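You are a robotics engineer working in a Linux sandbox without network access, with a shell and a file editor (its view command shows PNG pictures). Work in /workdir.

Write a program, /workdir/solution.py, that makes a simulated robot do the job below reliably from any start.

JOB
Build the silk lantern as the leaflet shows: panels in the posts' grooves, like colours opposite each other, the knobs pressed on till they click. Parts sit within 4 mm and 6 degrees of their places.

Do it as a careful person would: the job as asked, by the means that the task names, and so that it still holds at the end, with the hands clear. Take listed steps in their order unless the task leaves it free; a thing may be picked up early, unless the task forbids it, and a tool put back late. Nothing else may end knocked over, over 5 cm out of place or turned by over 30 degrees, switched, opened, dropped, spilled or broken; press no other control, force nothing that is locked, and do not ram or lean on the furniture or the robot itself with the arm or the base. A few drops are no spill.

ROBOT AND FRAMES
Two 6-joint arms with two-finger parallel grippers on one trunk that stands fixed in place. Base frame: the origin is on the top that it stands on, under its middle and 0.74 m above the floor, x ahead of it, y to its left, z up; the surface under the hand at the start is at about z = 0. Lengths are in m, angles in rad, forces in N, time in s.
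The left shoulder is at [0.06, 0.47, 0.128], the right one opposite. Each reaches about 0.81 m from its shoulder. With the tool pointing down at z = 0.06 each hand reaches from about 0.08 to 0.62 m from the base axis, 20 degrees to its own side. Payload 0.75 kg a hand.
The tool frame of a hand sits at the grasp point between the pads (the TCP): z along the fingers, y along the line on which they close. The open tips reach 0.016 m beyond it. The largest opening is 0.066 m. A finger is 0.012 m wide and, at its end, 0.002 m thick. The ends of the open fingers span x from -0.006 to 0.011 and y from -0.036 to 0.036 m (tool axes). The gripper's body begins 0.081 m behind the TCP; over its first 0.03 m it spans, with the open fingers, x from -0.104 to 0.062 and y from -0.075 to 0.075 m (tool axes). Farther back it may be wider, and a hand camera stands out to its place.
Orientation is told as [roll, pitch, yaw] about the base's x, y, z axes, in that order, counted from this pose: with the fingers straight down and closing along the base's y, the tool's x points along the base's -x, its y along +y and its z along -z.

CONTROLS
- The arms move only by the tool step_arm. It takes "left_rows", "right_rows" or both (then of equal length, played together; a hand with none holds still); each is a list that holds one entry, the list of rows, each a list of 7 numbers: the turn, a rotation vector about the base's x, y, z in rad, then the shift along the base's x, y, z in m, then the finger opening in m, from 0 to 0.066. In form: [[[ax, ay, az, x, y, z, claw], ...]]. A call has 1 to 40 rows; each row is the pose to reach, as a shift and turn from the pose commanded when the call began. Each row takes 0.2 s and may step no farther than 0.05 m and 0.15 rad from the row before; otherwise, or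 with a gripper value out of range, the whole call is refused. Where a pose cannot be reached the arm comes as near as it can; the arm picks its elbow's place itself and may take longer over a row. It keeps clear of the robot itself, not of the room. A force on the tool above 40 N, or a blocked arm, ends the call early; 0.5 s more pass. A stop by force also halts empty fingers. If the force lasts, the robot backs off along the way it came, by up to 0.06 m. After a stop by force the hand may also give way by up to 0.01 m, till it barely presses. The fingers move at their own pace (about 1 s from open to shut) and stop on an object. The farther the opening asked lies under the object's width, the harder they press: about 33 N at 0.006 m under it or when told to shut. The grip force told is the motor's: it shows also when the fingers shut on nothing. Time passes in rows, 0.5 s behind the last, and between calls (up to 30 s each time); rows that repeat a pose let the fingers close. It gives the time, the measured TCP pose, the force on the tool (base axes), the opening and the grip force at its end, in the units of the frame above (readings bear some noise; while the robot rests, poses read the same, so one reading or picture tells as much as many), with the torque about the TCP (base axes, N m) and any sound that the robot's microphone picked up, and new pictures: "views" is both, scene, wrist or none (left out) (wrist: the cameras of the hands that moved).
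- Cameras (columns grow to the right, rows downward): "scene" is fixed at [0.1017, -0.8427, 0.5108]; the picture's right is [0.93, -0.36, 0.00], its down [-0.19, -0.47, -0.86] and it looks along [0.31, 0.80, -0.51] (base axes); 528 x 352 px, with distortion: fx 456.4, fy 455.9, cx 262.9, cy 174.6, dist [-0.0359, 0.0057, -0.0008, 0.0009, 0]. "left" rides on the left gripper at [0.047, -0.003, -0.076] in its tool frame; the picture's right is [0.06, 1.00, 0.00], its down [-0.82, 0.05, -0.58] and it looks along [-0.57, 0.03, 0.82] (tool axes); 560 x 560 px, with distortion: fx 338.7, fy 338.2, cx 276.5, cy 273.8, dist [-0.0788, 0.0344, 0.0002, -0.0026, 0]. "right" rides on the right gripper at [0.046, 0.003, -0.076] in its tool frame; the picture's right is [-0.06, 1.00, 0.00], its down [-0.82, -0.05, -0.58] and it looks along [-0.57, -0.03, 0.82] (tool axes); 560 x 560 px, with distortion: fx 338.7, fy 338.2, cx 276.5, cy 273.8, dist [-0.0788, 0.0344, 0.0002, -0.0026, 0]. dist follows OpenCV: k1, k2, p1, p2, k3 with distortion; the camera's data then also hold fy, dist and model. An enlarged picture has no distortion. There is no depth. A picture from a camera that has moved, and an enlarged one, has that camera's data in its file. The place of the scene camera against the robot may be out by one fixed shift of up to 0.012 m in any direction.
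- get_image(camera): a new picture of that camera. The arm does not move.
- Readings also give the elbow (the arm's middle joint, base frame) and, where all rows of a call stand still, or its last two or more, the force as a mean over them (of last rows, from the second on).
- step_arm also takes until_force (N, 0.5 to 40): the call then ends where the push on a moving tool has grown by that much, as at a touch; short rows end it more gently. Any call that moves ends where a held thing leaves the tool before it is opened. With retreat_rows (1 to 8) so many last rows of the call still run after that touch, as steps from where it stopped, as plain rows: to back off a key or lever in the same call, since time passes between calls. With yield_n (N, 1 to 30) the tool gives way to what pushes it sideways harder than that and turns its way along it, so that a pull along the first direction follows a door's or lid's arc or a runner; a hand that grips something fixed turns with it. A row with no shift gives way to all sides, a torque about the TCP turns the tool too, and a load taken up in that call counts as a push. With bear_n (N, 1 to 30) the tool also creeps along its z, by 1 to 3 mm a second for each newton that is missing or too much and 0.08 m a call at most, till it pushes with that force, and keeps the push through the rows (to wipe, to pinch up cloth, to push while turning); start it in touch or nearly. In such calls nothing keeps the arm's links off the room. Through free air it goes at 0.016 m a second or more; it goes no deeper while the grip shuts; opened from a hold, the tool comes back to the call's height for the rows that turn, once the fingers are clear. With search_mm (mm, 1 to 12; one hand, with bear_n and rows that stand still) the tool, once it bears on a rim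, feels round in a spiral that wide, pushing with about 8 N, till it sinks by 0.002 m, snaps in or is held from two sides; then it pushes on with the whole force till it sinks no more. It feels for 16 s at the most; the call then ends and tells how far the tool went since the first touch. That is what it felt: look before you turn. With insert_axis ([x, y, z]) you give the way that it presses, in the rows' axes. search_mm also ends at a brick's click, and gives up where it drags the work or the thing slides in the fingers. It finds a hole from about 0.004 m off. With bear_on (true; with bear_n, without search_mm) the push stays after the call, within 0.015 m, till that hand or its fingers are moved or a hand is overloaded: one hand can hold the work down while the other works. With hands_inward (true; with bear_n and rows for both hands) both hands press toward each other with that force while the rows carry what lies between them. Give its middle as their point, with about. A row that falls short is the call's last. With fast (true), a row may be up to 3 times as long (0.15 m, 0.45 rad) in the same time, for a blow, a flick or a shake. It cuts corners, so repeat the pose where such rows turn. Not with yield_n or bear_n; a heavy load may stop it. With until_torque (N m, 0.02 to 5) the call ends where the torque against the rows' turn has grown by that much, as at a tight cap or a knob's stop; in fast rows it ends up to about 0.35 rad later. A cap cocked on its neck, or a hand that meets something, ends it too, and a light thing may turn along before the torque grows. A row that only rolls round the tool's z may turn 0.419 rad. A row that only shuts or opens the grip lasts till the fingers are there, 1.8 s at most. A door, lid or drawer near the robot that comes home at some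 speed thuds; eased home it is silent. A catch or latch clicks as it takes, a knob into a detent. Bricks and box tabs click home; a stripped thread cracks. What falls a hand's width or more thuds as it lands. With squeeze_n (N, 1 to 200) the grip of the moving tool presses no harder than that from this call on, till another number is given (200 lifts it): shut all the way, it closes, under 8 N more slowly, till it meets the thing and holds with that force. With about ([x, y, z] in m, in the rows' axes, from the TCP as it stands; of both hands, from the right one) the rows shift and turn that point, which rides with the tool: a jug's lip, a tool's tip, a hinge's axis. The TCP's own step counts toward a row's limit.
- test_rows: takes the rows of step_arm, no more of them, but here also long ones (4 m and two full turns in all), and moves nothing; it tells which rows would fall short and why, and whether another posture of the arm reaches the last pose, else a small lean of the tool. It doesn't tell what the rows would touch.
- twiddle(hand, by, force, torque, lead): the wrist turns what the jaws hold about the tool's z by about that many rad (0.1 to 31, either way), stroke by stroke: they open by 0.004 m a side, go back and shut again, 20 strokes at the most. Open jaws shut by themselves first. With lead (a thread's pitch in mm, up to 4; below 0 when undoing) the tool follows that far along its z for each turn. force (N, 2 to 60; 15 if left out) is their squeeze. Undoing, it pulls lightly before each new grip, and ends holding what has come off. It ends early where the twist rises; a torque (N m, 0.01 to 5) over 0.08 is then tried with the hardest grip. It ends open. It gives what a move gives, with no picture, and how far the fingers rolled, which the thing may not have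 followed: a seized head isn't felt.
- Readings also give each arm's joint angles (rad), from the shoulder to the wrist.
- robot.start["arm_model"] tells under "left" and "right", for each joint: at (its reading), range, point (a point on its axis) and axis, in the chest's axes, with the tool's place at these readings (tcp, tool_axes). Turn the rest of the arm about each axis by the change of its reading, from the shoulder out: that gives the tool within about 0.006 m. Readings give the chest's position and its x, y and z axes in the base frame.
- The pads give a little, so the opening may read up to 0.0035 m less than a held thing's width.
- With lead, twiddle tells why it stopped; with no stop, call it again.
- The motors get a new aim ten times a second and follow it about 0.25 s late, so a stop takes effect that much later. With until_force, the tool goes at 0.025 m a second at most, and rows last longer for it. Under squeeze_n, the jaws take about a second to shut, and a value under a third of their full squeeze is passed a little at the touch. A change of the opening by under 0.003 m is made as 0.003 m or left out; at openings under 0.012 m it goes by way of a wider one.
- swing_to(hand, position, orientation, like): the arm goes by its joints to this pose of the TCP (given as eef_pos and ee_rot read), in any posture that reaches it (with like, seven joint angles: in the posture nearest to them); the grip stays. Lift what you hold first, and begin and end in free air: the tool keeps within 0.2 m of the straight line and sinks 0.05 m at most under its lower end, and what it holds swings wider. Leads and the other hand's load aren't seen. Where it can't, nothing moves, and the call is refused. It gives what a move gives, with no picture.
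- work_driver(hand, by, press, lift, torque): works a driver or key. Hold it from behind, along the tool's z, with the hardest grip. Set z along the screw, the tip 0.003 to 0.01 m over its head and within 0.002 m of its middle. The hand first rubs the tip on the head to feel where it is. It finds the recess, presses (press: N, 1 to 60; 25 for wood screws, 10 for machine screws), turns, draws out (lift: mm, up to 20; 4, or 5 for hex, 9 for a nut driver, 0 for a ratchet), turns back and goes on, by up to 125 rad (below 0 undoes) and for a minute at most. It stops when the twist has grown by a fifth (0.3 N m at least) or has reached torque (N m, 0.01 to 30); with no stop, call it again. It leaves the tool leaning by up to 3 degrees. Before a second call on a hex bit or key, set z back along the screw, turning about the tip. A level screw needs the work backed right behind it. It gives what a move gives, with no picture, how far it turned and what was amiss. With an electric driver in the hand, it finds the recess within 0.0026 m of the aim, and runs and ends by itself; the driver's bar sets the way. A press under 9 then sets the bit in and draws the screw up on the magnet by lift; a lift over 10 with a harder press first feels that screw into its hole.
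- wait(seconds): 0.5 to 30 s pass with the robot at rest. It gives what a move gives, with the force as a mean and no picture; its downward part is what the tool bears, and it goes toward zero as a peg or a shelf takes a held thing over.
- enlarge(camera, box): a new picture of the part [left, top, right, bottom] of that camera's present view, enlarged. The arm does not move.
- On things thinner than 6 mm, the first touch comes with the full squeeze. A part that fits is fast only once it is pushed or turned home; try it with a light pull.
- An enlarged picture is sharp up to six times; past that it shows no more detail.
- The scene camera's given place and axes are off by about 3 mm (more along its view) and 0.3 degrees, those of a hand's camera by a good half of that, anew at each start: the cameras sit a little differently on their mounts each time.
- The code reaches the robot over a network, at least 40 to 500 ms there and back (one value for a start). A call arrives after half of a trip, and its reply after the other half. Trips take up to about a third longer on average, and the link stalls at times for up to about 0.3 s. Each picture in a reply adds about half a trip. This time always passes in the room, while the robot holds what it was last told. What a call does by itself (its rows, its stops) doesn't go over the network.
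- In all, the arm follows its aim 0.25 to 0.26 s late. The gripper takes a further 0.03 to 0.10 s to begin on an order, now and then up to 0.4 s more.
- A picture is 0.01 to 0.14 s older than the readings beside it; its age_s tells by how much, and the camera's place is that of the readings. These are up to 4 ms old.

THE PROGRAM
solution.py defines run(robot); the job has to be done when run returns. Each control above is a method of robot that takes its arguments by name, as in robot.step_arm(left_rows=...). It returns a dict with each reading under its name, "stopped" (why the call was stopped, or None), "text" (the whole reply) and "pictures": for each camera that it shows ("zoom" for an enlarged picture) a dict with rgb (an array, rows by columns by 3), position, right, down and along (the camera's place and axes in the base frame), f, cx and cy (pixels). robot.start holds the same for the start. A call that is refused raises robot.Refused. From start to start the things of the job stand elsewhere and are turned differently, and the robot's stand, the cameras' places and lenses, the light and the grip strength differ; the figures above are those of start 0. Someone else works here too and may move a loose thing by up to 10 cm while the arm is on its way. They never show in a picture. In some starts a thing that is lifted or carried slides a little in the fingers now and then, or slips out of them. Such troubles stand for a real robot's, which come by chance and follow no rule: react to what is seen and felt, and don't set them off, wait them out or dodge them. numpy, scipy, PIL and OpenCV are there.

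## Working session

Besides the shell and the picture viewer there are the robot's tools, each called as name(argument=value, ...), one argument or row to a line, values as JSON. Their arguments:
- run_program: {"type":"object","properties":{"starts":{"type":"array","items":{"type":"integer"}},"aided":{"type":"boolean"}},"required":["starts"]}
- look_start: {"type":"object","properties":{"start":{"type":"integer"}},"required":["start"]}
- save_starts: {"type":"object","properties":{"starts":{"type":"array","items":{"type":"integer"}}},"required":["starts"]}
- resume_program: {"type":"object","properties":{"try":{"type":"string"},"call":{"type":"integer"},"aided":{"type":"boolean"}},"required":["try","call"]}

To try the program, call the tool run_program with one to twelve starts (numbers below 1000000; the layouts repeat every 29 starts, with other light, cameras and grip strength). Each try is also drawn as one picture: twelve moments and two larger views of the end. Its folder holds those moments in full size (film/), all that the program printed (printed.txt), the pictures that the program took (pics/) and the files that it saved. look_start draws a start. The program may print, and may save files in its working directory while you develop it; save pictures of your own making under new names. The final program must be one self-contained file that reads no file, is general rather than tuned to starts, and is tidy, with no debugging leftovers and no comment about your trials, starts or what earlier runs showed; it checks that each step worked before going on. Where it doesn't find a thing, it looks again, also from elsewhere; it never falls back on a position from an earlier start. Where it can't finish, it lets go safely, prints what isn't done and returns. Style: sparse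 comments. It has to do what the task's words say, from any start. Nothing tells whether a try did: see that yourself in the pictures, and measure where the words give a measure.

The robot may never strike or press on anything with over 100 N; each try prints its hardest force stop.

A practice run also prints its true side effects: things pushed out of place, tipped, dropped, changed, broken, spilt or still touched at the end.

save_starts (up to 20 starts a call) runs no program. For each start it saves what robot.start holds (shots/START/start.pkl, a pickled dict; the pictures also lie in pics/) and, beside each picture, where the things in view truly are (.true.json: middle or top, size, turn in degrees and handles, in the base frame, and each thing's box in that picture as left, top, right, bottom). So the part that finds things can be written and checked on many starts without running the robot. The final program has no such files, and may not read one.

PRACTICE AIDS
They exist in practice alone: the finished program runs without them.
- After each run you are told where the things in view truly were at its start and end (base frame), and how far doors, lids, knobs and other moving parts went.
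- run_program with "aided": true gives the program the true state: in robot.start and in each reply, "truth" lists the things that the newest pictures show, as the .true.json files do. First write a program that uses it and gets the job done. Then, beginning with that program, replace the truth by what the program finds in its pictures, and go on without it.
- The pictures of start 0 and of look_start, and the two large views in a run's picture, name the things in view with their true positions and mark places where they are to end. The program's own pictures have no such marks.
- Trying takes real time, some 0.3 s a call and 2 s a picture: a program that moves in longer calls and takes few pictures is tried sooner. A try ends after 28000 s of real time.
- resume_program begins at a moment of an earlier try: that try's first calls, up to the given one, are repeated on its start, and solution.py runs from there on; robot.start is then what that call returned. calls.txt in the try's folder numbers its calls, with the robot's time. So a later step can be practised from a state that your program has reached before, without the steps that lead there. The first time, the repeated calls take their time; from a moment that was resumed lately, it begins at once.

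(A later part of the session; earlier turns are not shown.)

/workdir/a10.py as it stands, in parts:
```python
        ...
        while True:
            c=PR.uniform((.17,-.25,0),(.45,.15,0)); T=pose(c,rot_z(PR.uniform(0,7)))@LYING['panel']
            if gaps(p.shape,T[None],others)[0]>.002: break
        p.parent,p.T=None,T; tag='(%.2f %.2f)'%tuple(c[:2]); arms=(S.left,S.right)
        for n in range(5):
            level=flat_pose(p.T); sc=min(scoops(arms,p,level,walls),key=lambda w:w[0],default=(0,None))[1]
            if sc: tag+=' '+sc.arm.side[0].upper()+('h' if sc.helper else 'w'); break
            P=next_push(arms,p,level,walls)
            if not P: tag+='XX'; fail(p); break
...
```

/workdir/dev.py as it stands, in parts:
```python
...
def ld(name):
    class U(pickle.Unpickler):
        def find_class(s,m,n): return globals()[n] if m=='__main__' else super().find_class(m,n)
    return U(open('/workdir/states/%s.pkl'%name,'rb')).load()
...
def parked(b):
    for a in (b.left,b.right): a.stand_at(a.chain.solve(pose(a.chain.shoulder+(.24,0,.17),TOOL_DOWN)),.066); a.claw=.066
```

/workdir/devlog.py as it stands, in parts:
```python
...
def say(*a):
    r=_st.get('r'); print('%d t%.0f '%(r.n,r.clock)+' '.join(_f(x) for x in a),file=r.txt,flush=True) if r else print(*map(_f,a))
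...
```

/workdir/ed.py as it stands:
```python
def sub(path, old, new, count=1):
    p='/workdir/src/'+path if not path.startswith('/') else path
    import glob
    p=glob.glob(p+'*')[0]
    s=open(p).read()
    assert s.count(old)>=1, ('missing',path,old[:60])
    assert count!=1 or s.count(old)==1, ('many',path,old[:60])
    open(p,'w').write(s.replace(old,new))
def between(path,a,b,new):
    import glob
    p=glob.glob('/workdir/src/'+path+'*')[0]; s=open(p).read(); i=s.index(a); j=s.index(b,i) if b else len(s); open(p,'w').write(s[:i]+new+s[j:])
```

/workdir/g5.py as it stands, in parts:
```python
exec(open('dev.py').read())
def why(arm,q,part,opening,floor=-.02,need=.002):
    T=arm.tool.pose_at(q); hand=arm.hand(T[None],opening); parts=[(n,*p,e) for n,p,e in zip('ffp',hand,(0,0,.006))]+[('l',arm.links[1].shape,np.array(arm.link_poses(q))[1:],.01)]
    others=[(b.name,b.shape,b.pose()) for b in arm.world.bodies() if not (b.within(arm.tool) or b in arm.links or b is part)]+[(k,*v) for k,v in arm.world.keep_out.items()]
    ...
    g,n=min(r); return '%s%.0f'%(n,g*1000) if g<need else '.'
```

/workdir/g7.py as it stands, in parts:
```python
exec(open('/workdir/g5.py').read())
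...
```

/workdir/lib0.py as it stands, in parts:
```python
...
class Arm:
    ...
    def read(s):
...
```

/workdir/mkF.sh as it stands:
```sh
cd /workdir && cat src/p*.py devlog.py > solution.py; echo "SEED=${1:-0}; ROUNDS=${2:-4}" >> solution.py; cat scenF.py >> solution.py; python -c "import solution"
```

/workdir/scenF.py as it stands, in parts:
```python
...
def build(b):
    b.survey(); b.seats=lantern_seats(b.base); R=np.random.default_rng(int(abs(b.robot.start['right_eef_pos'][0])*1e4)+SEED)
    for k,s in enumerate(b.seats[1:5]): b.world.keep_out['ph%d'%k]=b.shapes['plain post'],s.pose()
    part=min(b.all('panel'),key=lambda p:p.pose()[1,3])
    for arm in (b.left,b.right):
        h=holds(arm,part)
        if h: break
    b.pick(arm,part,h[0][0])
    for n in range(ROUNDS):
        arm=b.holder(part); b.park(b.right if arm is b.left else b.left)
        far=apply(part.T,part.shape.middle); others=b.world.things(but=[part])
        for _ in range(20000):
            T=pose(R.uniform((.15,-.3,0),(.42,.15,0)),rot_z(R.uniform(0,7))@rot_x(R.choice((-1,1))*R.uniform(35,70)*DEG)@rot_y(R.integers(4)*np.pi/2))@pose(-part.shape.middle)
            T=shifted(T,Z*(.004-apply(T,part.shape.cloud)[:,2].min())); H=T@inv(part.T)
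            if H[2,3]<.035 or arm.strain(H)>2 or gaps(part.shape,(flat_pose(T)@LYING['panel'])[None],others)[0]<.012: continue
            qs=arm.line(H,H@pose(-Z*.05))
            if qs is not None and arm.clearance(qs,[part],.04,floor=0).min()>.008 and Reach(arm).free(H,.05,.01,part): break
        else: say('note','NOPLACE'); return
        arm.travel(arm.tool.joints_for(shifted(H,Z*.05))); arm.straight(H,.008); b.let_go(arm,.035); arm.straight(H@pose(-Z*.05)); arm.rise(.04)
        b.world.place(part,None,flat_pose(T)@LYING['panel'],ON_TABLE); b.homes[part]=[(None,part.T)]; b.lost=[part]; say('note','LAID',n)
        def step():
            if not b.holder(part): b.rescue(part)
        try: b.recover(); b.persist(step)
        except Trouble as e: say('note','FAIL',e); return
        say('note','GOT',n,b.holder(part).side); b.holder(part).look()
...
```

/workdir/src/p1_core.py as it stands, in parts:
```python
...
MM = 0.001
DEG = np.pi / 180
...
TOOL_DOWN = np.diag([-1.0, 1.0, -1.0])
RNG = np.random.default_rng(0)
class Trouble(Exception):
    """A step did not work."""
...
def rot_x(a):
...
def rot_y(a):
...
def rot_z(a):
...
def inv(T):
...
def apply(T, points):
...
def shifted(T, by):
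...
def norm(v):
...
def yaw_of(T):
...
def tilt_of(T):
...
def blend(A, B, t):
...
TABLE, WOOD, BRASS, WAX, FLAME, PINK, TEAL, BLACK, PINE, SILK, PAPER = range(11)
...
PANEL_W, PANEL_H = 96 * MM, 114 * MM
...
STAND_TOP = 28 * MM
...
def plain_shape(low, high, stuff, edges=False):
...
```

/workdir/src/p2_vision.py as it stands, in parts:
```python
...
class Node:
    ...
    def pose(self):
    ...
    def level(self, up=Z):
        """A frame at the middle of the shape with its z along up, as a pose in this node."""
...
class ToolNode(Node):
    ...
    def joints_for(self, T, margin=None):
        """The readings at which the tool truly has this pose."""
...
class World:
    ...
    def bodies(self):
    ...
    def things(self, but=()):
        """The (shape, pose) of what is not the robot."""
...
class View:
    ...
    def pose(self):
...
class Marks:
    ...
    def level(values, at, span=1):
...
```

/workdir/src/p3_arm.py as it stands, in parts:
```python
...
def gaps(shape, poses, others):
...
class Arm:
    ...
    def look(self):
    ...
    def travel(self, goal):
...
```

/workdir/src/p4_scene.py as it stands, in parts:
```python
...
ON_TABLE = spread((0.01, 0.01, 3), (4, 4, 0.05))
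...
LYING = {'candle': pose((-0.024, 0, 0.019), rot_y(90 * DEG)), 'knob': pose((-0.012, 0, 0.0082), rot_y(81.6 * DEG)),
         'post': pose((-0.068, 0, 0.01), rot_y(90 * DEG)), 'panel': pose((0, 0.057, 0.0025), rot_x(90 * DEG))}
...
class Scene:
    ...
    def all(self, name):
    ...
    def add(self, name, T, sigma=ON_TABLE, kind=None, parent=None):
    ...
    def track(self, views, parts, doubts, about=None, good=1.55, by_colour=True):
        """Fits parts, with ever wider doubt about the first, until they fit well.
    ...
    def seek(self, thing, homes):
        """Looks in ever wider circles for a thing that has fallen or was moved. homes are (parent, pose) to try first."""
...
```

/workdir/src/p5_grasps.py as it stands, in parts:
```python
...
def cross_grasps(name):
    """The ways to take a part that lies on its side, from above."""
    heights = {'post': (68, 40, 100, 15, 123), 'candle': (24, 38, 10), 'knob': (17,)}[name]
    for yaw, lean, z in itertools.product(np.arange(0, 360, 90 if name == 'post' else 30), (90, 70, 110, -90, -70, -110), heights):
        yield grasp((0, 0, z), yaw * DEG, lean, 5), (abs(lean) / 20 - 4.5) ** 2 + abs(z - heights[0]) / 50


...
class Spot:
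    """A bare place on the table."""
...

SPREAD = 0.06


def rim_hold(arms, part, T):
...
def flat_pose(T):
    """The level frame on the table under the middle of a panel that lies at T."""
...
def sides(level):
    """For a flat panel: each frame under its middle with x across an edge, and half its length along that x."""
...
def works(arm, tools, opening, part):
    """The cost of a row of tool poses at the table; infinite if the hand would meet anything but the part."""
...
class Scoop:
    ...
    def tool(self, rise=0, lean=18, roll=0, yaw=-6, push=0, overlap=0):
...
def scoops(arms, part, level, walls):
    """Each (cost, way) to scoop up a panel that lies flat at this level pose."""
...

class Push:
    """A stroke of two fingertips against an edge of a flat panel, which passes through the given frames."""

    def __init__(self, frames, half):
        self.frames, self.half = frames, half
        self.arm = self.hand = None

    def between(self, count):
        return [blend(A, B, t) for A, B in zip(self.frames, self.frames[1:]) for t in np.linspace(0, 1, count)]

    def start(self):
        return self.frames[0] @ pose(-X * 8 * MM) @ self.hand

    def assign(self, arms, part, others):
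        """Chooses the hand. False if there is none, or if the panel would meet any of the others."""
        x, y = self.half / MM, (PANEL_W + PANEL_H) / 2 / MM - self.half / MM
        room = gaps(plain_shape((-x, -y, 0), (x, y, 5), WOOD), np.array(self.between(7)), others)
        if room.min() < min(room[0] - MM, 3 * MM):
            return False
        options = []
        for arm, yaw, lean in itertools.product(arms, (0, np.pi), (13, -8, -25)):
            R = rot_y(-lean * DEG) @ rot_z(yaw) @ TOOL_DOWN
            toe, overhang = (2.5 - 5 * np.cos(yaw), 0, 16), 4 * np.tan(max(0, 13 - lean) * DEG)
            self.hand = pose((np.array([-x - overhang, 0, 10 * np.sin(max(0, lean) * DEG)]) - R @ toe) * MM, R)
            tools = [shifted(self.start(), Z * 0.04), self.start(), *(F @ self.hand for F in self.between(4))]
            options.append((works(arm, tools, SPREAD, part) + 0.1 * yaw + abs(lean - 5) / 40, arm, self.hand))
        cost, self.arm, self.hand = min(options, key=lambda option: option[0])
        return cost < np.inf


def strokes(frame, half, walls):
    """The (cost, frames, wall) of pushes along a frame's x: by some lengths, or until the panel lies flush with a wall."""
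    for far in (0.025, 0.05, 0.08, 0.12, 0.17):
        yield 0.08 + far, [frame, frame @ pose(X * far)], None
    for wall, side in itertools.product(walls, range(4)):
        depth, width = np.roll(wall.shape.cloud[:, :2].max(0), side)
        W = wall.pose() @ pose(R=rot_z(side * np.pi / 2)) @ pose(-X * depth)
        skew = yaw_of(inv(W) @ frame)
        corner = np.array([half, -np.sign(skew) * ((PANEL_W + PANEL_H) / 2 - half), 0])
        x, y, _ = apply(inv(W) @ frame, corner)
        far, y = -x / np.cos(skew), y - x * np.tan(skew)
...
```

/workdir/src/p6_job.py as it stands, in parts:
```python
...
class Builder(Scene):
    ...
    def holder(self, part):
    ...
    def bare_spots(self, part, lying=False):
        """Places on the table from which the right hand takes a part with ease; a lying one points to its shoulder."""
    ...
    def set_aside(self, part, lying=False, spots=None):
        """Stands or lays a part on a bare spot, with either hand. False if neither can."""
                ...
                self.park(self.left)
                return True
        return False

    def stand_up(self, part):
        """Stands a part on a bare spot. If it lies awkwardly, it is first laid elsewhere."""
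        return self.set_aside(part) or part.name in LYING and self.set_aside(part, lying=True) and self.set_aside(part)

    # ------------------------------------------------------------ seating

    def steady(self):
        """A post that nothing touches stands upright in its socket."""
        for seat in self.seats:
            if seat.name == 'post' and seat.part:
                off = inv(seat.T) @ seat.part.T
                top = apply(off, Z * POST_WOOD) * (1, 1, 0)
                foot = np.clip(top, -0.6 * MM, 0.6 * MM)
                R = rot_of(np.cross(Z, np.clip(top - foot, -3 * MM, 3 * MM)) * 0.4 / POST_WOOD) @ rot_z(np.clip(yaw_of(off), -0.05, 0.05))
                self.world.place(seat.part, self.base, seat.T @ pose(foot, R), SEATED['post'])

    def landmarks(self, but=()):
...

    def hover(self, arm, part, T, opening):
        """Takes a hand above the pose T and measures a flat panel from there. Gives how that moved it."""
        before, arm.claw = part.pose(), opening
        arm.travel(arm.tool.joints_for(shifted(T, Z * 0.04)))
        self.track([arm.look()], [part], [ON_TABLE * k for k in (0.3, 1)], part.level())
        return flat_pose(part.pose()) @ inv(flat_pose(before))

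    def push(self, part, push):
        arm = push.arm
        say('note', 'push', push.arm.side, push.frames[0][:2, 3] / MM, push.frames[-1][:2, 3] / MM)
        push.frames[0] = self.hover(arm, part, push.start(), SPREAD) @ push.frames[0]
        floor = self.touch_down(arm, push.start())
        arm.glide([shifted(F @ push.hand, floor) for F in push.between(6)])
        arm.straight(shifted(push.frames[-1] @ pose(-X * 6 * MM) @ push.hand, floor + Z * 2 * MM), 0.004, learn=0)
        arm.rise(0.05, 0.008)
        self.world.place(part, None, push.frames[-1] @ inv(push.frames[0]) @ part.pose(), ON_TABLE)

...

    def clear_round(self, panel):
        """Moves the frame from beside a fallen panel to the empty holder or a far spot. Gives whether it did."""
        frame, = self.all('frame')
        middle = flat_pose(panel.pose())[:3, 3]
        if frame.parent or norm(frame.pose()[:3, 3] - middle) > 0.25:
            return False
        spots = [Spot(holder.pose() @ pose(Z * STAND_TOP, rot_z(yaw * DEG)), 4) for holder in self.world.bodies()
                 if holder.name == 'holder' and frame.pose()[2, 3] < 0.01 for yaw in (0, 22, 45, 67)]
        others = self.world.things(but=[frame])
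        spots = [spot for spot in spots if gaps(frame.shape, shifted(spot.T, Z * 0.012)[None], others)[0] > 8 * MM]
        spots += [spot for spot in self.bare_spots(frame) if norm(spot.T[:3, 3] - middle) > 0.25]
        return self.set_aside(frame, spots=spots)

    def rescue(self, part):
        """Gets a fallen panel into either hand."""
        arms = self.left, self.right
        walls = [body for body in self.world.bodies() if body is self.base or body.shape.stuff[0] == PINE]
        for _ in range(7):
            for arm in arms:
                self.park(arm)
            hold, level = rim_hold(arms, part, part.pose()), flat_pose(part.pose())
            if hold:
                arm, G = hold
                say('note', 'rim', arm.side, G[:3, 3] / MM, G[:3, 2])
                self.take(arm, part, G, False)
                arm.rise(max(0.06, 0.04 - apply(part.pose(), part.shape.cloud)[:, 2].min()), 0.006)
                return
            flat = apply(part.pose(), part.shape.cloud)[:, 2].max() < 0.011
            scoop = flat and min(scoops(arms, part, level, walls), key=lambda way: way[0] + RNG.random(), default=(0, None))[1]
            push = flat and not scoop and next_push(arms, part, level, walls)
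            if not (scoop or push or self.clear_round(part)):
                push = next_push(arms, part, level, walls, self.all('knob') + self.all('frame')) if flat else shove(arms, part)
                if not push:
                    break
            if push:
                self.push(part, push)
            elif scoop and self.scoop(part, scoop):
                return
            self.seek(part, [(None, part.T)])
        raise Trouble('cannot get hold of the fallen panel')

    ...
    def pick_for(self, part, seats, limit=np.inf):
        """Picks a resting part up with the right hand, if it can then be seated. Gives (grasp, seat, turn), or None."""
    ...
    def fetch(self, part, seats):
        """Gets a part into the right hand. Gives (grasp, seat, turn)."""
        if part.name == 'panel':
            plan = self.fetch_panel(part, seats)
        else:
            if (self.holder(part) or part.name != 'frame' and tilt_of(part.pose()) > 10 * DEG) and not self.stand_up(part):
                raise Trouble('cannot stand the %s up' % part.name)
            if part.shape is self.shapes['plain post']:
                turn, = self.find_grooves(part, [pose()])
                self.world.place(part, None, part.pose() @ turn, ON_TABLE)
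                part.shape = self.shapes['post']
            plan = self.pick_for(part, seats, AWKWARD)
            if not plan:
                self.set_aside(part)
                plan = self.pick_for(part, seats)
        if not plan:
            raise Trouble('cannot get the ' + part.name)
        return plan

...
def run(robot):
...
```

View /workdir/v/a.png

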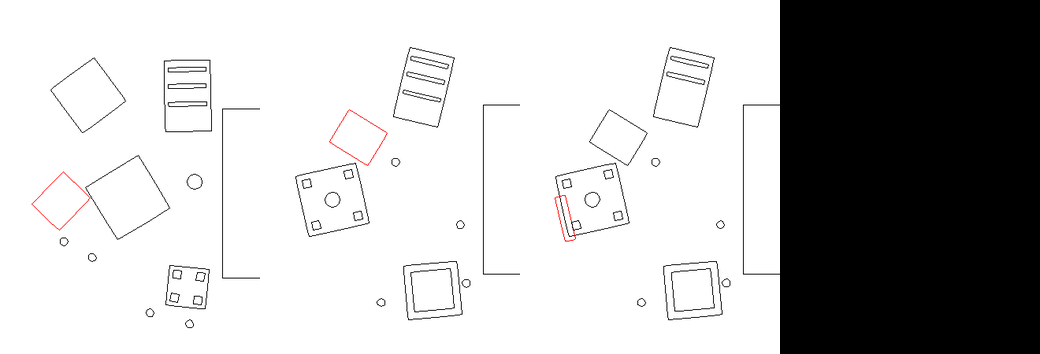

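```bash
cd /workdir && export OMP_NUM_THREADS=1 && cat > /tmp/e.py <<'E'
import sys; sys.path.insert(0,'/workdir')
from ed import *
between('p5','class Push',None,'''class Push:
    """A stroke of the fingertips that takes a thing through the given frames. Its near side lies half behind them."""

    def __init__(self, frames, half):
        self.frames, self.half = frames, half
        self.arm = self.hand = self.opening = None

    def between(self, count):
        return [blend(A, B, t) for A, B in zip(self.frames, self.frames[1:]) for t in np.linspace(0, 1, count)]

    def start(self):
        return self.frames[0] @ pose(-X * 8 * MM) @ self.hand

    def hands(self, opening):
        """Each (cost, the tool's pose in a frame)."""
        turns = itertools.product((0, 180), (13, -8, -25), [0]) if opening else itertools.product(range(0, 360, 60), (20, -15), (0, -25, 25))
        for yaw, lean, sideways in turns:
            R = rot_x(sideways * DEG) @ rot_y(-lean * DEG) @ rot_z(yaw * DEG) @ TOOL_DOWN
            tips = np.array([(x, y, 16) for x in (-2.5, 7.5) for y in (-2, 2)]) * MM @ R.T
            overhang = 4 * MM * np.tan(max(0, 13 - lean) * DEG)
            yield abs(lean - 5) / 40, pose((-self.half - overhang - tips[:, 0].max(), -tips[:, 1].mean(), -tips[:, 2].min()), R)

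    def assign(self, arms, part, openings):
        """Chooses the hand, and the first of the openings that will do. False if there is none."""
        for self.opening in openings:
            options = []
            for arm, (cost, self.hand) in itertools.product(arms, self.hands(self.opening)):
                tools = [shifted(self.start(), Z * 0.04), self.start(), *(F @ self.hand for F in self.between(4))]
                options.append((cost + works(arm, tools, self.opening, part), arm, self.hand))
            cost, self.arm, self.hand = min(options, key=lambda option: option[0])
            if cost < np.inf:
                return True
        return False


def passes(half, frames, things):
    """Whether a flat panel gets through these frames without meeting any of the things."""
    x, y = half / MM, (PANEL_W + PANEL_H) / 2 / MM - half / MM
    room = gaps(plain_shape((-x, -y, 0), (x, y, 5), WOOD), np.array(Push(frames, half).between(7)), things)
    return room.min() > min(room[0] - MM, 2 * MM)


def strokes(frame, half, walls):
    """The (cost, frames, wall) of pushes along a frame's x: by some lengths, or until the panel lies flush with a wall.

    A wall that it grazes turns it aside.
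    """
    for far in (0.025, 0.05, 0.08, 0.12, 0.17):
        for slant in (0, -0.15, 0.15, -0.3, 0.3, -0.5, 0.5):
            frames = [frame, frame @ pose((far, far * slant, 0))]
            if far * abs(slant) < 0.025 and passes(half, frames, [(wall.shape, wall.pose()) for wall in walls]):
                yield 0.08 + far + 0.2 * abs(slant), frames, None
                break
    for wall, side in itertools.product(walls, range(4)):
        depth, width = np.roll(wall.shape.cloud[:, :2].max(0), side)
        W = wall.pose() @ pose(R=rot_z(side * np.pi / 2)) @ pose(-X * depth)
        skew = yaw_of(inv(W) @ frame)
        corner = np.array([half, -np.sign(skew) * ((PANEL_W + PANEL_H) / 2 - half), 0])
        x, y, _ = apply(inv(W) @ frame, corner)
        far, y = -x / np.cos(skew), y - x * np.tan(skew)
        if abs(skew) < 50 * DEG and -4 * MM < far < 0.2 and abs(y - corner[1]) < width - 0.025 and (abs(y) < width - 6 * MM or abs(skew) < 0.1):
            yield 0.12 + far, [frame] + [W @ pose(Y * y, rot_z(skew * share)) @ pose(-corner) for share in (1, 0.5, 0)], wall


def on_table(T):
    return 0.08 < T[0, 3] < 0.52 and -0.5 < T[1, 3] < 0.19


def next_push(arms, part, level, walls, light=()):
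    """The first of up to four pushes that bring a flat panel to where it can be scooped up, or None."""
    queue, seen = [], set()

    def branch(level, cost, path):
        for k, (frame, half) in enumerate(sides(level)):
            if len(path) < 4 and not (path and path[-1].opening and half == path[-1].half):
                queue.extend((cost + more, k, wall, path + [Push(frames, half)]) for more, frames, wall in strokes(frame, half, walls)
                             if on_table(frames[-1]))
        queue.sort(key=lambda item: -item[0])

    branch(level, 0, [])
    while queue and len(seen) < 150:
        cost, k, wall, path = queue.pop()
        push = path[-1]
        end = push.frames[-1] @ pose(R=rot_z(-k * np.pi / 2))
        key = (*np.rint(end[:2, 3] / 0.02), round(yaw_of(end) / 0.2), wall)
        openings = (SPREAD, 0.0) if cost < 0.3 and not wall and norm((end - push.frames[0])[:2, 3]) < 0.06 else (SPREAD,)
        if key not in seen and passes(push.half, push.frames, part.world.things(but=[part, wall, *light])) and push.assign(arms, part, openings):
            if any(effort < 2.2 for effort, _ in scoops(arms, part, end, walls)):
                return path[0]
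            seen.add(key)
            branch(end, cost, path)
    return None


def shove(arms, part):
    """A push toward the open for a thing that leans or lies where it cannot be taken, or None. A candle must not roll."""
    T, others, options = part.pose(), part.world.things(but=[part]), []
    way = T[:3, 0 if part.name in ('panel', 'frame') else 2]
    for far, k in itertools.product((0.025, 0.05, 0.08), range(0, 4, 2 if part.name == 'candle' else 1)):
        frame = pose(apply(T, part.shape.middle) * (1, 1, 0), rot_z(np.arctan2(way[1], way[0]) + k * np.pi / 2))
        room = gaps(part.shape, np.array([shifted(T, frame[:3, 0] * far * t) for t in (0, 0.3, 0.6, 1)]), others)
        push = Push([frame, frame @ pose(X * far)], -apply(inv(frame) @ T, part.shape.cloud)[:, 0].min())
        if room.min() > min(room[0], 0) - 3 * MM and on_table(push.frames[1]):
            options.append((far + 0.03 * RNG.random() - 4 * room[-1], push))
    openings = (SPREAD, 0.0) if part.shape.radius > 0.06 else (0.0,)
    return next((push for _, push in sorted(options, key=lambda option: option[0]) if push.assign(arms, part, openings)), None)
''')
sub('p6',"push.start(), SPREAD) @","push.start(), push.opening) @")
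sub('p6',"say('note', 'push', push.arm.side,","say('note', 'push', push.arm.side, push.opening,")
between('p6','    def hover(','    def push(','''    def hover(self, arm, part, T, opening):
        """Takes a hand above the pose T and measures a part on the table from there. Gives how that moved it."""
        before, arm.claw = part.pose(), opening
        arm.travel(arm.tool.joints_for(shifted(T, Z * 0.04)))
        self.track([arm.look()], [part], [ON_TABLE * k for k in (0.3, 1)], part.level())
        return part.pose() @ inv(before)

''')
between('p6','    def clear_round(','    def rescue(','''    def clear_round(self, fallen):
        """Moves the frame or a knob from beside a fallen thing to a far spot or the empty holder. Gives whether it did."""
        middle = apply(fallen.pose(), fallen.shape.middle)
        near = [(norm(part.pose()[:3, 3] - middle) - part.shape.radius, part) for part in self.all('frame') + self.all('knob')
                if not part.parent and part is not fallen]
        for distance, part in sorted(near, key=lambda pair: pair[0]):
            if distance > 0.16:
                break
            spots = [Spot(holder.pose() @ pose(Z * STAND_TOP, rot_z(yaw * DEG)), 4) for holder in self.world.bodies()
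                     if holder.name == 'holder' and part.name == 'frame' and part.pose()[2, 3] < 0.01 for yaw in (0, 22, 45, 67)]
            others = self.world.things(but=[part])
            spots = [spot for spot in spots if gaps(part.shape, shifted(spot.T, Z * 0.012)[None], others)[0] > 8 * MM]
            spots = spots or [spot for spot in self.bare_spots(part) if norm(spot.T[:3, 3] - middle) > 0.2 + part.shape.radius]
            if self.set_aside(part, spots=spots):
                return True
        return False

''')
sub('p6','''            if not (scoop or push or self.clear_round(part)):
                push = next_push(arms, part, level, walls, self.all('knob') + self.all('frame')) if flat else shove(arms, part)
''','''            if not (scoop or push) and self.clear_round(part):
                continue
            if not (scoop or push):
                push = flat and next_push(arms, part, level, walls, self.all('knob') + self.all('frame')) or shove(arms, part)
''')
sub('p6','for _ in range(7):\n            for arm in arms','for _ in range(12):\n            for arm in arms')
between('p6','    def stand_up(','    # ------------------------------------------------------------ seating','''    def stand_up(self, part):
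        """Stands a part on a bare spot. If it lies awkwardly, it is first laid elsewhere or pushed clear."""
        for _ in range(4):
            if self.set_aside(part):
                return
            if part.name in LYING and self.set_aside(part, lying=True):
                continue
            push = not self.holder(part) and shove((self.left, self.right), part)
            if push:
                self.push(part, push)
                self.seek(part, [(None, part.T)])
            elif self.holder(part) or not self.clear_round(part):
                break
        raise Trouble('cannot stand the %s up' % part.name)

''')
sub('p6','''            if (self.holder(part) or part.name != 'frame' and tilt_of(part.pose()) > 10 * DEG) and not self.stand_up(part):
                raise Trouble('cannot stand the %s up' % part.name)
''','''            if self.holder(part) or part.name != 'frame' and tilt_of(part.pose()) > 10 * DEG:
                self.stand_up(part)
''')
sub('p6','''                self.set_aside(part)
                plan = self.pick_for(part, seats)
''','''                self.set_aside(part)
                plan = self.pick_for(part, seats)
            if not plan:
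                self.stand_up(part)
                plan = self.pick_for(part, seats)
''')
sub('p5',"(90, 70, 110, -90, -70, -110), heights)","(90, 70, 110, -90, -70, -110, 135, -135), heights)")
E
python /tmp/e.py; sed -i 's/P=next_push(arms,p,level,walls)/P=next_push(arms,p,level,walls) or next_push(arms,p,level,walls,[x for x in p.world.bodies() if x.name=="knob"])/' g7.py a10.py
python g7.py 047_start100_66 047_start106_299 044_start101_358 044_start103_270 044_start104_416; sed -n '/def level/,/^class/p' src/p2_vision.py | head -12
```

```text
047_start100_66 XX 30s
047_start106_299  l[244.  67.] Lh 0.9 lean 0 4s
044_start101_358  r[ 166. -241.] r[ 200. -279.] Rw 0.3 lean 10 7s
044_start103_270  r[263. -28.] Lh 1.6 lean 0 2s
044_start104_416  r[ 205. -146.] r[ 261. -205.] Rw 1.5 lean 0 45s
    def level(self, up=Z):
        """A frame at the middle of the shape with its z along up, as a pose in this node."""
        return pose(self.shape.middle, self.pose()[:3, :3].T @ rot_of(unit(np.cross(Z, up)) * np.arccos(up[2])))

    def within(self, other):
        return self is other or (self.parent is not None and self.parent.within(other))


class ToolNode(Node):
    def level(values, at, span=1):
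        return np.interp(s + at, s, cv2.blur(values / (values + 0.012), (1, span))[:, 0])
```

```bash
cd /workdir && export OMP_NUM_THREADS=1 && cat > /tmp/e.py <<'E'
import sys; sys.path.insert(0,'/workdir')
from ed import *
sub('p6','''        before, arm.claw = part.pose(), opening
''','''        before, arm.claw = part.pose(), opening
        middle = apply(before, part.shape.middle) * (1, 1, 0)
''')
sub('p6','''        return part.pose() @ inv(before)
''','''        moved = part.pose() @ inv(before)
        return pose(apply(moved, middle) * (1, 1, 0), rot_z(yaw_of(moved))) @ pose(-middle)
''')
E
python /tmp/e.py; cat > g8.py <<'E'
exec(open('/workdir/g5.py').read())
b=ld(sys.argv[1]); parked(b); arms=(b.left,b.right); walls=[x for x in b.world.bodies() if x is b.base or x.shape.stuff[0]==PINE]
p=[p for p in b.all('panel') if not p.parent and p.pose()[2,3]<.02][0]
_s=scoops
def scoops(arms,part,level,walls):
    r=list(_s(arms,part,level,walls)); print((level[:2,3]*1000).round(),round(yaw_of(level)/DEG),[round(c,1) for c,_ in r],end='|'); return r
next_push(arms,p,flat_pose(p.T),walls,b.all('knob')+b.all('frame'))
E
python g8.py 047_start100_66 | cut -c1-1500
```

```text
[ 138. -230.] 136 []|[ 137. -194.] 136 []|[ 121. -248.] 136 []|[ 119. -177.] 136 []|[ 168. -234.] 136 []|[ 181. -257.] 136 []|[ 155. -212.] 136 []|[ 120. -212.] 136 []|[ 196. -284.] 136 []|[ 137. -159.] 136 []|[ 102. -195.] 136 []|[ 101. -160.] 136 []|[ 139. -265.] 136 []|[ 103. -266.] 136 []|[ 103. -230.] 136 []|[ 154. -141.] 136 []|[  85. -213.] 136 []|[  83. -142.] 136 []|[ 157. -282.] 136 []|[  86. -284.] 136 []|[  80. -174.] 136 [np.float64(2.3)]|[ 175. -119.] 136 []|[ 178. -303.] 136 []|[203. -91.] 136 []|[ 207. -331.] 136 []|[  85. -248.] 136 []|[ 121. -283.] 136 []|[ 119. -142.] 136 []|[ 104.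 -301.] 136 []|[ 101. -124.] 136 []|[ 139. -300.] 136 []|[ 136. -124.] 136 []|[ 149. -171.] 136 []|[237. -55.] 136 []|[ 243. -366.] 136 []|[ 122. -318.] 136 []|[ 118. -106.] 136 []|[ 161. -321.] 136 []|[ 157. -102.] 136 []|[ 159. -250.] 136 []|[ 206. -296.] 136 []|[ 143. -339.] 136 []|[139. -85.] 136 []|[185. -73.] 136 []|[ 190. -349.] 136 []|[ 188. -278.] 136 []|[ 190. -113.] 136 []|[167. -56.] 136 []|[164. -88.] 136 []|[ 173. -131.] 136 []|[  83. -107.] 136 []|[219. -37.] 136 []|[201. -20.] 136 []|[198. -52.] 136 []|[184. -38.] 136 []|[ 182. -105.] 136 []|[237. -19.] 136 []|[219.  -2.] 136 []|[254.  -1.] 136 []|[236.  16.] 136 []|
```

```bash
cd /workdir && export OMP_NUM_THREADS=1 && cat > /tmp/e.py <<'E'
import sys; sys.path.insert(0,'/workdir')
from ed import *
sub('p5','''    for wall, side in itertools.product(walls, range(4)):
''','''    for angle in np.array([-45, -22, 22, 45]) * DEG:
        pivot = Y * np.sign(angle) * 0.085
        yield 0.1 + 0.085 * abs(angle), [frame @ pose(pivot, rot_z(angle * share)) @ pose(-pivot) for share in (0, 0.5, 1)], None
    for wall, side in itertools.product(walls, range(4)):
''')
sub('p5','by some lengths, or until','straight, in arcs, or until')
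sub('p5',"if cost < 0.3 and not wall and norm(","if cost < 0.3 and len(push.frames) == 2 and norm(")
sub('p5',"and half == path[-1].half):","and len(path[-1].frames) == 2 and half == path[-1].half):")
E
python /tmp/e.py; (python g7.py 047_start100_66 047_start106_299 044_start101_358 > /tmp/o1.txt &); python g7.py 044_start103_270 044_start104_416; sleep 20; cat /tmp/o1.txt
```

```text
044_start103_270  r[263. -28.] Lh 1.6 lean 0 2s
044_start104_416  r[ 193. -266.] r[ 201. -316.] Rh 0.8 lean 10 26s
```

```bash
cd /workdir && export OMP_NUM_THREADS=1 && sleep 30; cat /tmp/o1.txt; cat > /tmp/p.py <<'E'
import sys,cProfile,pstats
sys.argv=['x','044_start104_416']
cProfile.run(open('g7.py').read(),'/tmp/prof'); pstats.Stats('/tmp/prof').sort_stats('cumtime').print_stats(16)
E
python /tmp/p.py | tail -20 | cut -c1-130
```

```text
   ncalls  tottime  percall  cumtime  percall filename:lineno(function)
    424/1    0.011    0.000   34.892   34.892 {built-in method builtins.exec}
        2    0.011    0.006   33.427   16.714 /workdir/src/p5_grasps.py:429(next_push)
     5976    0.072    0.000   24.285    0.004 /workdir/src/p5_grasps.py:285(works)
     2158    0.029    0.000   20.510    0.010 /workdir/src/p3_arm.py:261(clearance)
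     2158    0.241    0.000   20.475    0.009 /workdir/src/p3_arm.py:242(clearances)
    11098    3.152    0.000   15.865    0.001 /workdir/src/p3_arm.py:18(gap_table)
      158    0.088    0.001   15.261    0.097 /workdir/src/p5_grasps.py:340(scoops)
      229    0.001    0.000   14.888    0.065 {built-in method builtins.any}
      153    0.001    0.000   14.887    0.097 /workdir/src/p5_grasps.py:448(<genexpr>)
      151    0.029    0.000   12.998    0.086 /workdir/src/p5_grasps.py:380(assign)
   338040    3.156    0.000    9.856    0.000 /workdir/src/p1_core.py:241(distance)
  1601425    6.950    0.000    6.950    0.000 {method 'reduce' of 'numpy.ufunc' objects}
      150    0.004    0.000    4.899    0.033 /workdir/src/p5_grasps.py:433(branch)
     2466    0.028    0.000    4.894    0.002 /workdir/src/p5_grasps.py:393(passes)
      767    0.003    0.000    4.783    0.006 {method 'extend' of 'list' objects}
     3330    0.013    0.000    4.780    0.001 /workdir/src/p5_grasps.py:436(<genexpr>)
```

```bash
cd /workdir && export OMP_NUM_THREADS=1 && cat /tmp/o1.txt; ps aux | grep g7 | head -3;  python g8.py 047_start100_66 | sed 's/np.float64//g; s/\[\]//g; s/[][]//g; s/\. */ /g' | cut -c1-1800
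```

```text
047_start100_66 XX 76s
047_start106_299  l[244.  67.] Lh 0.9 lean 0 6s
044_start101_358  r[ 166. -241.] r[ 200. -279.] Rw 0.3 lean 10 12s
agent    28414  0.0  0.0   4320  2632 ?        S    23:33   0:00 grep g7
 138 -230 136 | 137 -194 136 | 121 -248 136 | 119 -177 136 | 174 -238 114 | 168 -234 136 | 181 -257 136 | 155 -212 136 | 120 -212 136 | 196 -284 136 | 137 -159 136 | 102 -195 136 | 101 -160 136 | 139 -265 136 | 103 -266 136 | 103 -230 136 | 184 -261 114 | 164 -215 114 | 155 -167 158 | 165 -247 158 | 157 -256 114 | 111 -248 114 | 111 -212 158 | 119 -203 114 | 154 -141 136 |  85 -213 136 |  83 -142 136 | 157 -282 136 |  86 -284 136 | 194 -284 114 | 153 -193 114 | 137 -150 158 | 146 -195 158 | 138 -203 114 | 102 -204 158 |  93 -196 114 |  92 -159 158 | 101 -150 114 | 138 -220 158 | 147 -229 114 | 148 -265 158 | 139 -274 114 | 103 -275 158 |  94 -266 114 |  93 -230 158 | 102 -221 114 |  80 -174 136 (2 3)| 164 -289 91 | 112 -170 91 | 175 -119 136 | 178 -303 136 | 206 -311 114 | 143 -116 -179 | 145 -237 91 |  95 -237 -179 | 144 -187 -179 | 181 -271 -179 | 147 -307 91 |  97 -308 -179 |  95 -188 91 |203 -91 136 | 207 -331 136 |  85 -248 136 | 121 -283 136 | 119 -142 136 | 129 -226 114 | 109 -180 114 | 120 -189 158 | 101 -235 158 |  87 -203 158 | 134 -238 114 | 122 -271 114 |  88 -258 114 | 167 -279 114 | 134 -266 114 | 164 -144 158 | 138 -185 158 |  93 -231 114 | 104 -301 136 | 101 -124 136 | 139 -300 136 | 136 -124 136 | 117 -239 158 |  84 -253 158 | 117 -256 114 | 104 -289 114 | 112 -252 158 | 126 -284 158 |  94 -298 158 | 149 -297 114 | 171 -275 158 | 123 -140 114 | 111 -173 114 |  90 -128 114 | 101 -136 158 | 115 -169 158 |  83 -182 158 (3 0), (3 1)|  83 -173 114 | 156 -171 158 | 146 -127 158 | 114 -140 158 | 143 -170 114 |  92 -258 158 | 177 -302 114 | 174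 -121 158 | 120 -203 158 | 130 -283 158 | 122 -292 114 |  85 -239 114 | 165 -246 114 |  83 -168 114 | 149 -171 136 | 151 -196 92 | 127 -235 92 |  93 -222 136 |  88 -210 92 | 101 -176 136 | 112 -171 92 | 117 -180 -180 | 14
```

```bash
cd /workdir && export OMP_NUM_THREADS=1 && cat > /tmp/e.py <<'E'
import sys; sys.path.insert(0,'/workdir')
from ed import *
sub('p5',"queue.sort(key=lambda item: -item[0])","queue.sort(key=lambda item: -item[0] - 1.1 * norm(item[3][-1].frames[-1][:3, 3] - BETWEEN_ARMS))")
sub('p5',"SPREAD = 0.06\n","SPREAD = 0.06\nBETWEEN_ARMS = np.array([0.22, 0, 0])\n")
sub('p5',"key = (*np.rint(end[:2, 3] / 0.02), round(yaw_of(end) / 0.2), wall)","key = (*np.rint(end[:2, 3] / 0.025), round(yaw_of(end) / 0.3), wall)")
sub('p5',"len(seen) < 150","len(seen) < 100")
between('p6','        middle = apply(fallen.pose()','            spots = [Spot(holder','''        middle = apply(fallen.pose(), fallen.shape.middle)

        def distance(part, T):
            return min(norm(T[:3, 3] - middle), norm(T[:3, 3] - BETWEEN_ARMS) + 0.03) - part.shape.radius

        loose = [part for part in self.all('frame') + self.all('knob') if not part.parent and part is not fallen]
        for part in sorted(loose, key=lambda part: distance(part, part.pose())):
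            if distance(part, part.pose()) > 0.14:
                break
''')
sub('p6',"if norm(spot.T[:3, 3] - middle) > 0.2 + part.shape.radius]","if distance(part, spot.T) > 0.17]")
E
python /tmp/e.py; sed -i 's/^    p=\[p for/    if "-f" in sys.argv[0:1]+[os.environ.get("F","")]: b.all("frame")[0].shape=None\n    p=[p for/' g7.py;  (F=-f python g7.py 047_start100_66 047_start106_299 044_start101_358 > /tmp/o1.txt &); python g7.py 044_start103_270 044_start104_416; sleep 10; cat /tmp/o1.txt
```

```text
044_start103_270  r[263. -28.] Lh 1.6 lean 0 3s
044_start104_416 XX 42s
047_start100_66  r[ 119. -177.] Rh 1.4 lean 10 2s
047_start106_299  l[244.  67.] Lh 0.9 lean 0 5s
044_start101_358  r[ 135. -254.] r[ 161. -177.] Rh 1.2 lean 0 9s
```

```bash
cd /workdir && export OMP_NUM_THREADS=1 && rm -f v/a.png; sed -i 's/PR.uniform((.17,-.25,0),(.45,.15,0))/PR.uniform((.1,-.4,0),(.5,.15,0))/; s/for n in range(5):/for n in range(6):/' a10.py; (timeout 570 python a10.py f 0 1 2 3 5 6 > /tmp/o1.txt 2>&1 &) ; sleep 1; timeout 560 python a10.py f 9 10 11 12 13 14 2>&1 | cut -c1-200; sleep 5; cat /tmp/o1.txt | cut -c1-200
```

```text
9 (0.11 -0.16)r Rh 4s | (0.10 0.06)ll Lh 8s | (0.23 -0.01)l Lh 2s | (0.21 0.03) Rh 0s
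10 (0.48 -0.29)rr Rw 4s | (0.16 0.01)r Rh 3s | (0.19 0.07) Rh 0s | (0.23 -0.03)r Lh 4s
11 (0.15 -0.13)r Rw 2s | (0.16 0.11) Rh 0s | (0.24 -0.07)rr Rh 7s | (0.13 0.09)l Rh 1s
12 (0.20 0.12)XX 50s | (0.29 0.11)XX 52s | (0.37 0.12)l Lw 4s | (0.13 0.12)ll Lw 25s
13 (0.13 0.12)l Rh 1s | (0.13 -0.16)r Lh 1s | (0.20 0.03)l Lh 1s | (0.15 -0.07) Lh 0s
14 (0.19 -0.04) Lh 0s | (0.29 0.09)l Lh 3s | (0.37 -0.38)rr Rw 9s | (0.16 -0.38)XX 43s
Counter({'ok': 21, 'XX': 3})
0 (0.11 -0.33)XX 91s | (0.15 -0.00)r Lh 3s | (0.26 0.09)rl Rh 30s | (0.13 0.06) Rh 0s
1 (0.30 0.12)ll Lh 6s | (0.23 0.03)l Lh 4s | (0.16 0.13) Rh 0s | (0.35 0.03)l Lh 1s
```

```bash
cd /workdir && export OMP_NUM_THREADS=1 && cat > /tmp/e.py <<'E'
import sys; sys.path.insert(0,'/workdir')
from ed import *
sub('p5','''            if any(effort < 2.2 for effort, _ in scoops(arms, part, end, walls)):
                return path[0]
            seen.add(key)
            branch(end, cost, path)
    return None
''','''            best = min([best] + [(effort, path[0]) for effort, _ in scoops(arms, part, end, walls)], key=lambda pair: pair[0])
            seen.add(key)
            branch(end, cost, path)
    return best[1]
''')
sub('p5',"while queue and len(seen) < 100:","while queue and len(seen) < 100 and best[0] > 2 + 0.04 * len(seen):")
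sub('p5',"queue, seen = [], set()","queue, seen, best = [], set(), (np.inf, None)")
sub('p5',"queue.sort(key=lambda item: -item[0] - 1.1 * norm(item[3][-1].frames[-1][:3, 3] - BETWEEN_ARMS))","queue.sort(key=lambda item: -item[0] - (0.1 if item[2] else 1.1 * norm(item[3][-1].frames[-1][:3, 3] - BETWEEN_ARMS)))")
E
python /tmp/e.py; cat /tmp/o1.txt | tail -4| cut -c1-200; pkill -f a10.py; timeout 500 python a10.py f 12 14 0 | cut -c1-200
```

```text
0 (0.11 -0.33)XX 91s | (0.15 -0.00)r Lh 3s | (0.26 0.09)rl Rh 30s | (0.13 0.06) Rh 0s
1 (0.30 0.12)ll Lh 6s | (0.23 0.03)l Lh 4s | (0.16 0.13) Rh 0s | (0.35 0.03)l Lh 1s
12 (0.20 0.12)XX 43s | (0.29 0.11)l Lw 4s | (0.37 0.12)l Lw 1s | (0.13 0.12)XX 56s
14 (0.19 -0.04) Lh 0s | (0.29 0.09)l Lh 2s | (0.37 -0.38)rr Rw 8s | (0.16 -0.38)XX 36s
0 (0.11 -0.33)XX 68s | (0.15 -0.00)r Lh 2s | (0.26 0.09)rr Rh 18s | (0.13 0.06) Rh 0s
Counter({'ok': 8, 'XX': 4})
```

```bash
cd /workdir && export OMP_NUM_THREADS=1 && cat > /tmp/e.py <<'E'
import sys; sys.path.insert(0,'/workdir')
from ed import *
sub('p5',"1.1 * norm(item[3][-1].frames[-1][:3, 3] - BETWEEN_ARMS)))","1.1 * off_middle(item[3][-1].frames[-1])))")
sub('p5',"(0.1 if item[2] else","(0 if item[2] else")
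sub('p5',"BETWEEN_ARMS = np.array([0.22, 0, 0])\n","")
sub('p5',"def on_table(T):",'''def off_middle(T):
    """The distance from the stretch where both hands work well."""
    return norm(T[:2, 3] - (np.clip(T[0, 3], 0.2, 0.34), 0.02))


def on_table(T):''')
sub('p6',"norm(T[:3, 3] - BETWEEN_ARMS) + 0.03","off_middle(T) + 0.05")
E
python /tmp/e.py; (timeout 280 python a10.py f 2 3 5 | cut -c1-200 > /tmp/o1.txt &); timeout 280 python a10.py f 12 9 10 | cut -c1-200; cat /tmp/o1.txt
```

```text
12 (0.20 0.12)l Lw 5s | (0.29 0.11)l Lw 2s | (0.37 0.12)l Lw 1s | (0.13 0.12)ll Lw 19s
9 (0.11 -0.16)rr Rw 4s | (0.10 0.06)ll Lh 8s | (0.23 -0.01)r Rh 1s | (0.21 0.03) Rh 0s
10 (0.48 -0.29)rr Rw 1s | (0.16 0.01)r Rh 2s | (0.19 0.07) Rh 0s | (0.23 -0.03)r Lh 2s
Counter({'ok': 12})
```

```bash
cd /workdir && cat /tmp/o1.txt; pkill -f a10.py; sed -i 's/for _ in range(20000)/for _ in range(60000)/; s/R.uniform(35,70)/R.uniform(25,70)/' scenF.py; ./mkF.sh 1 3
```

```text
(no output)
```

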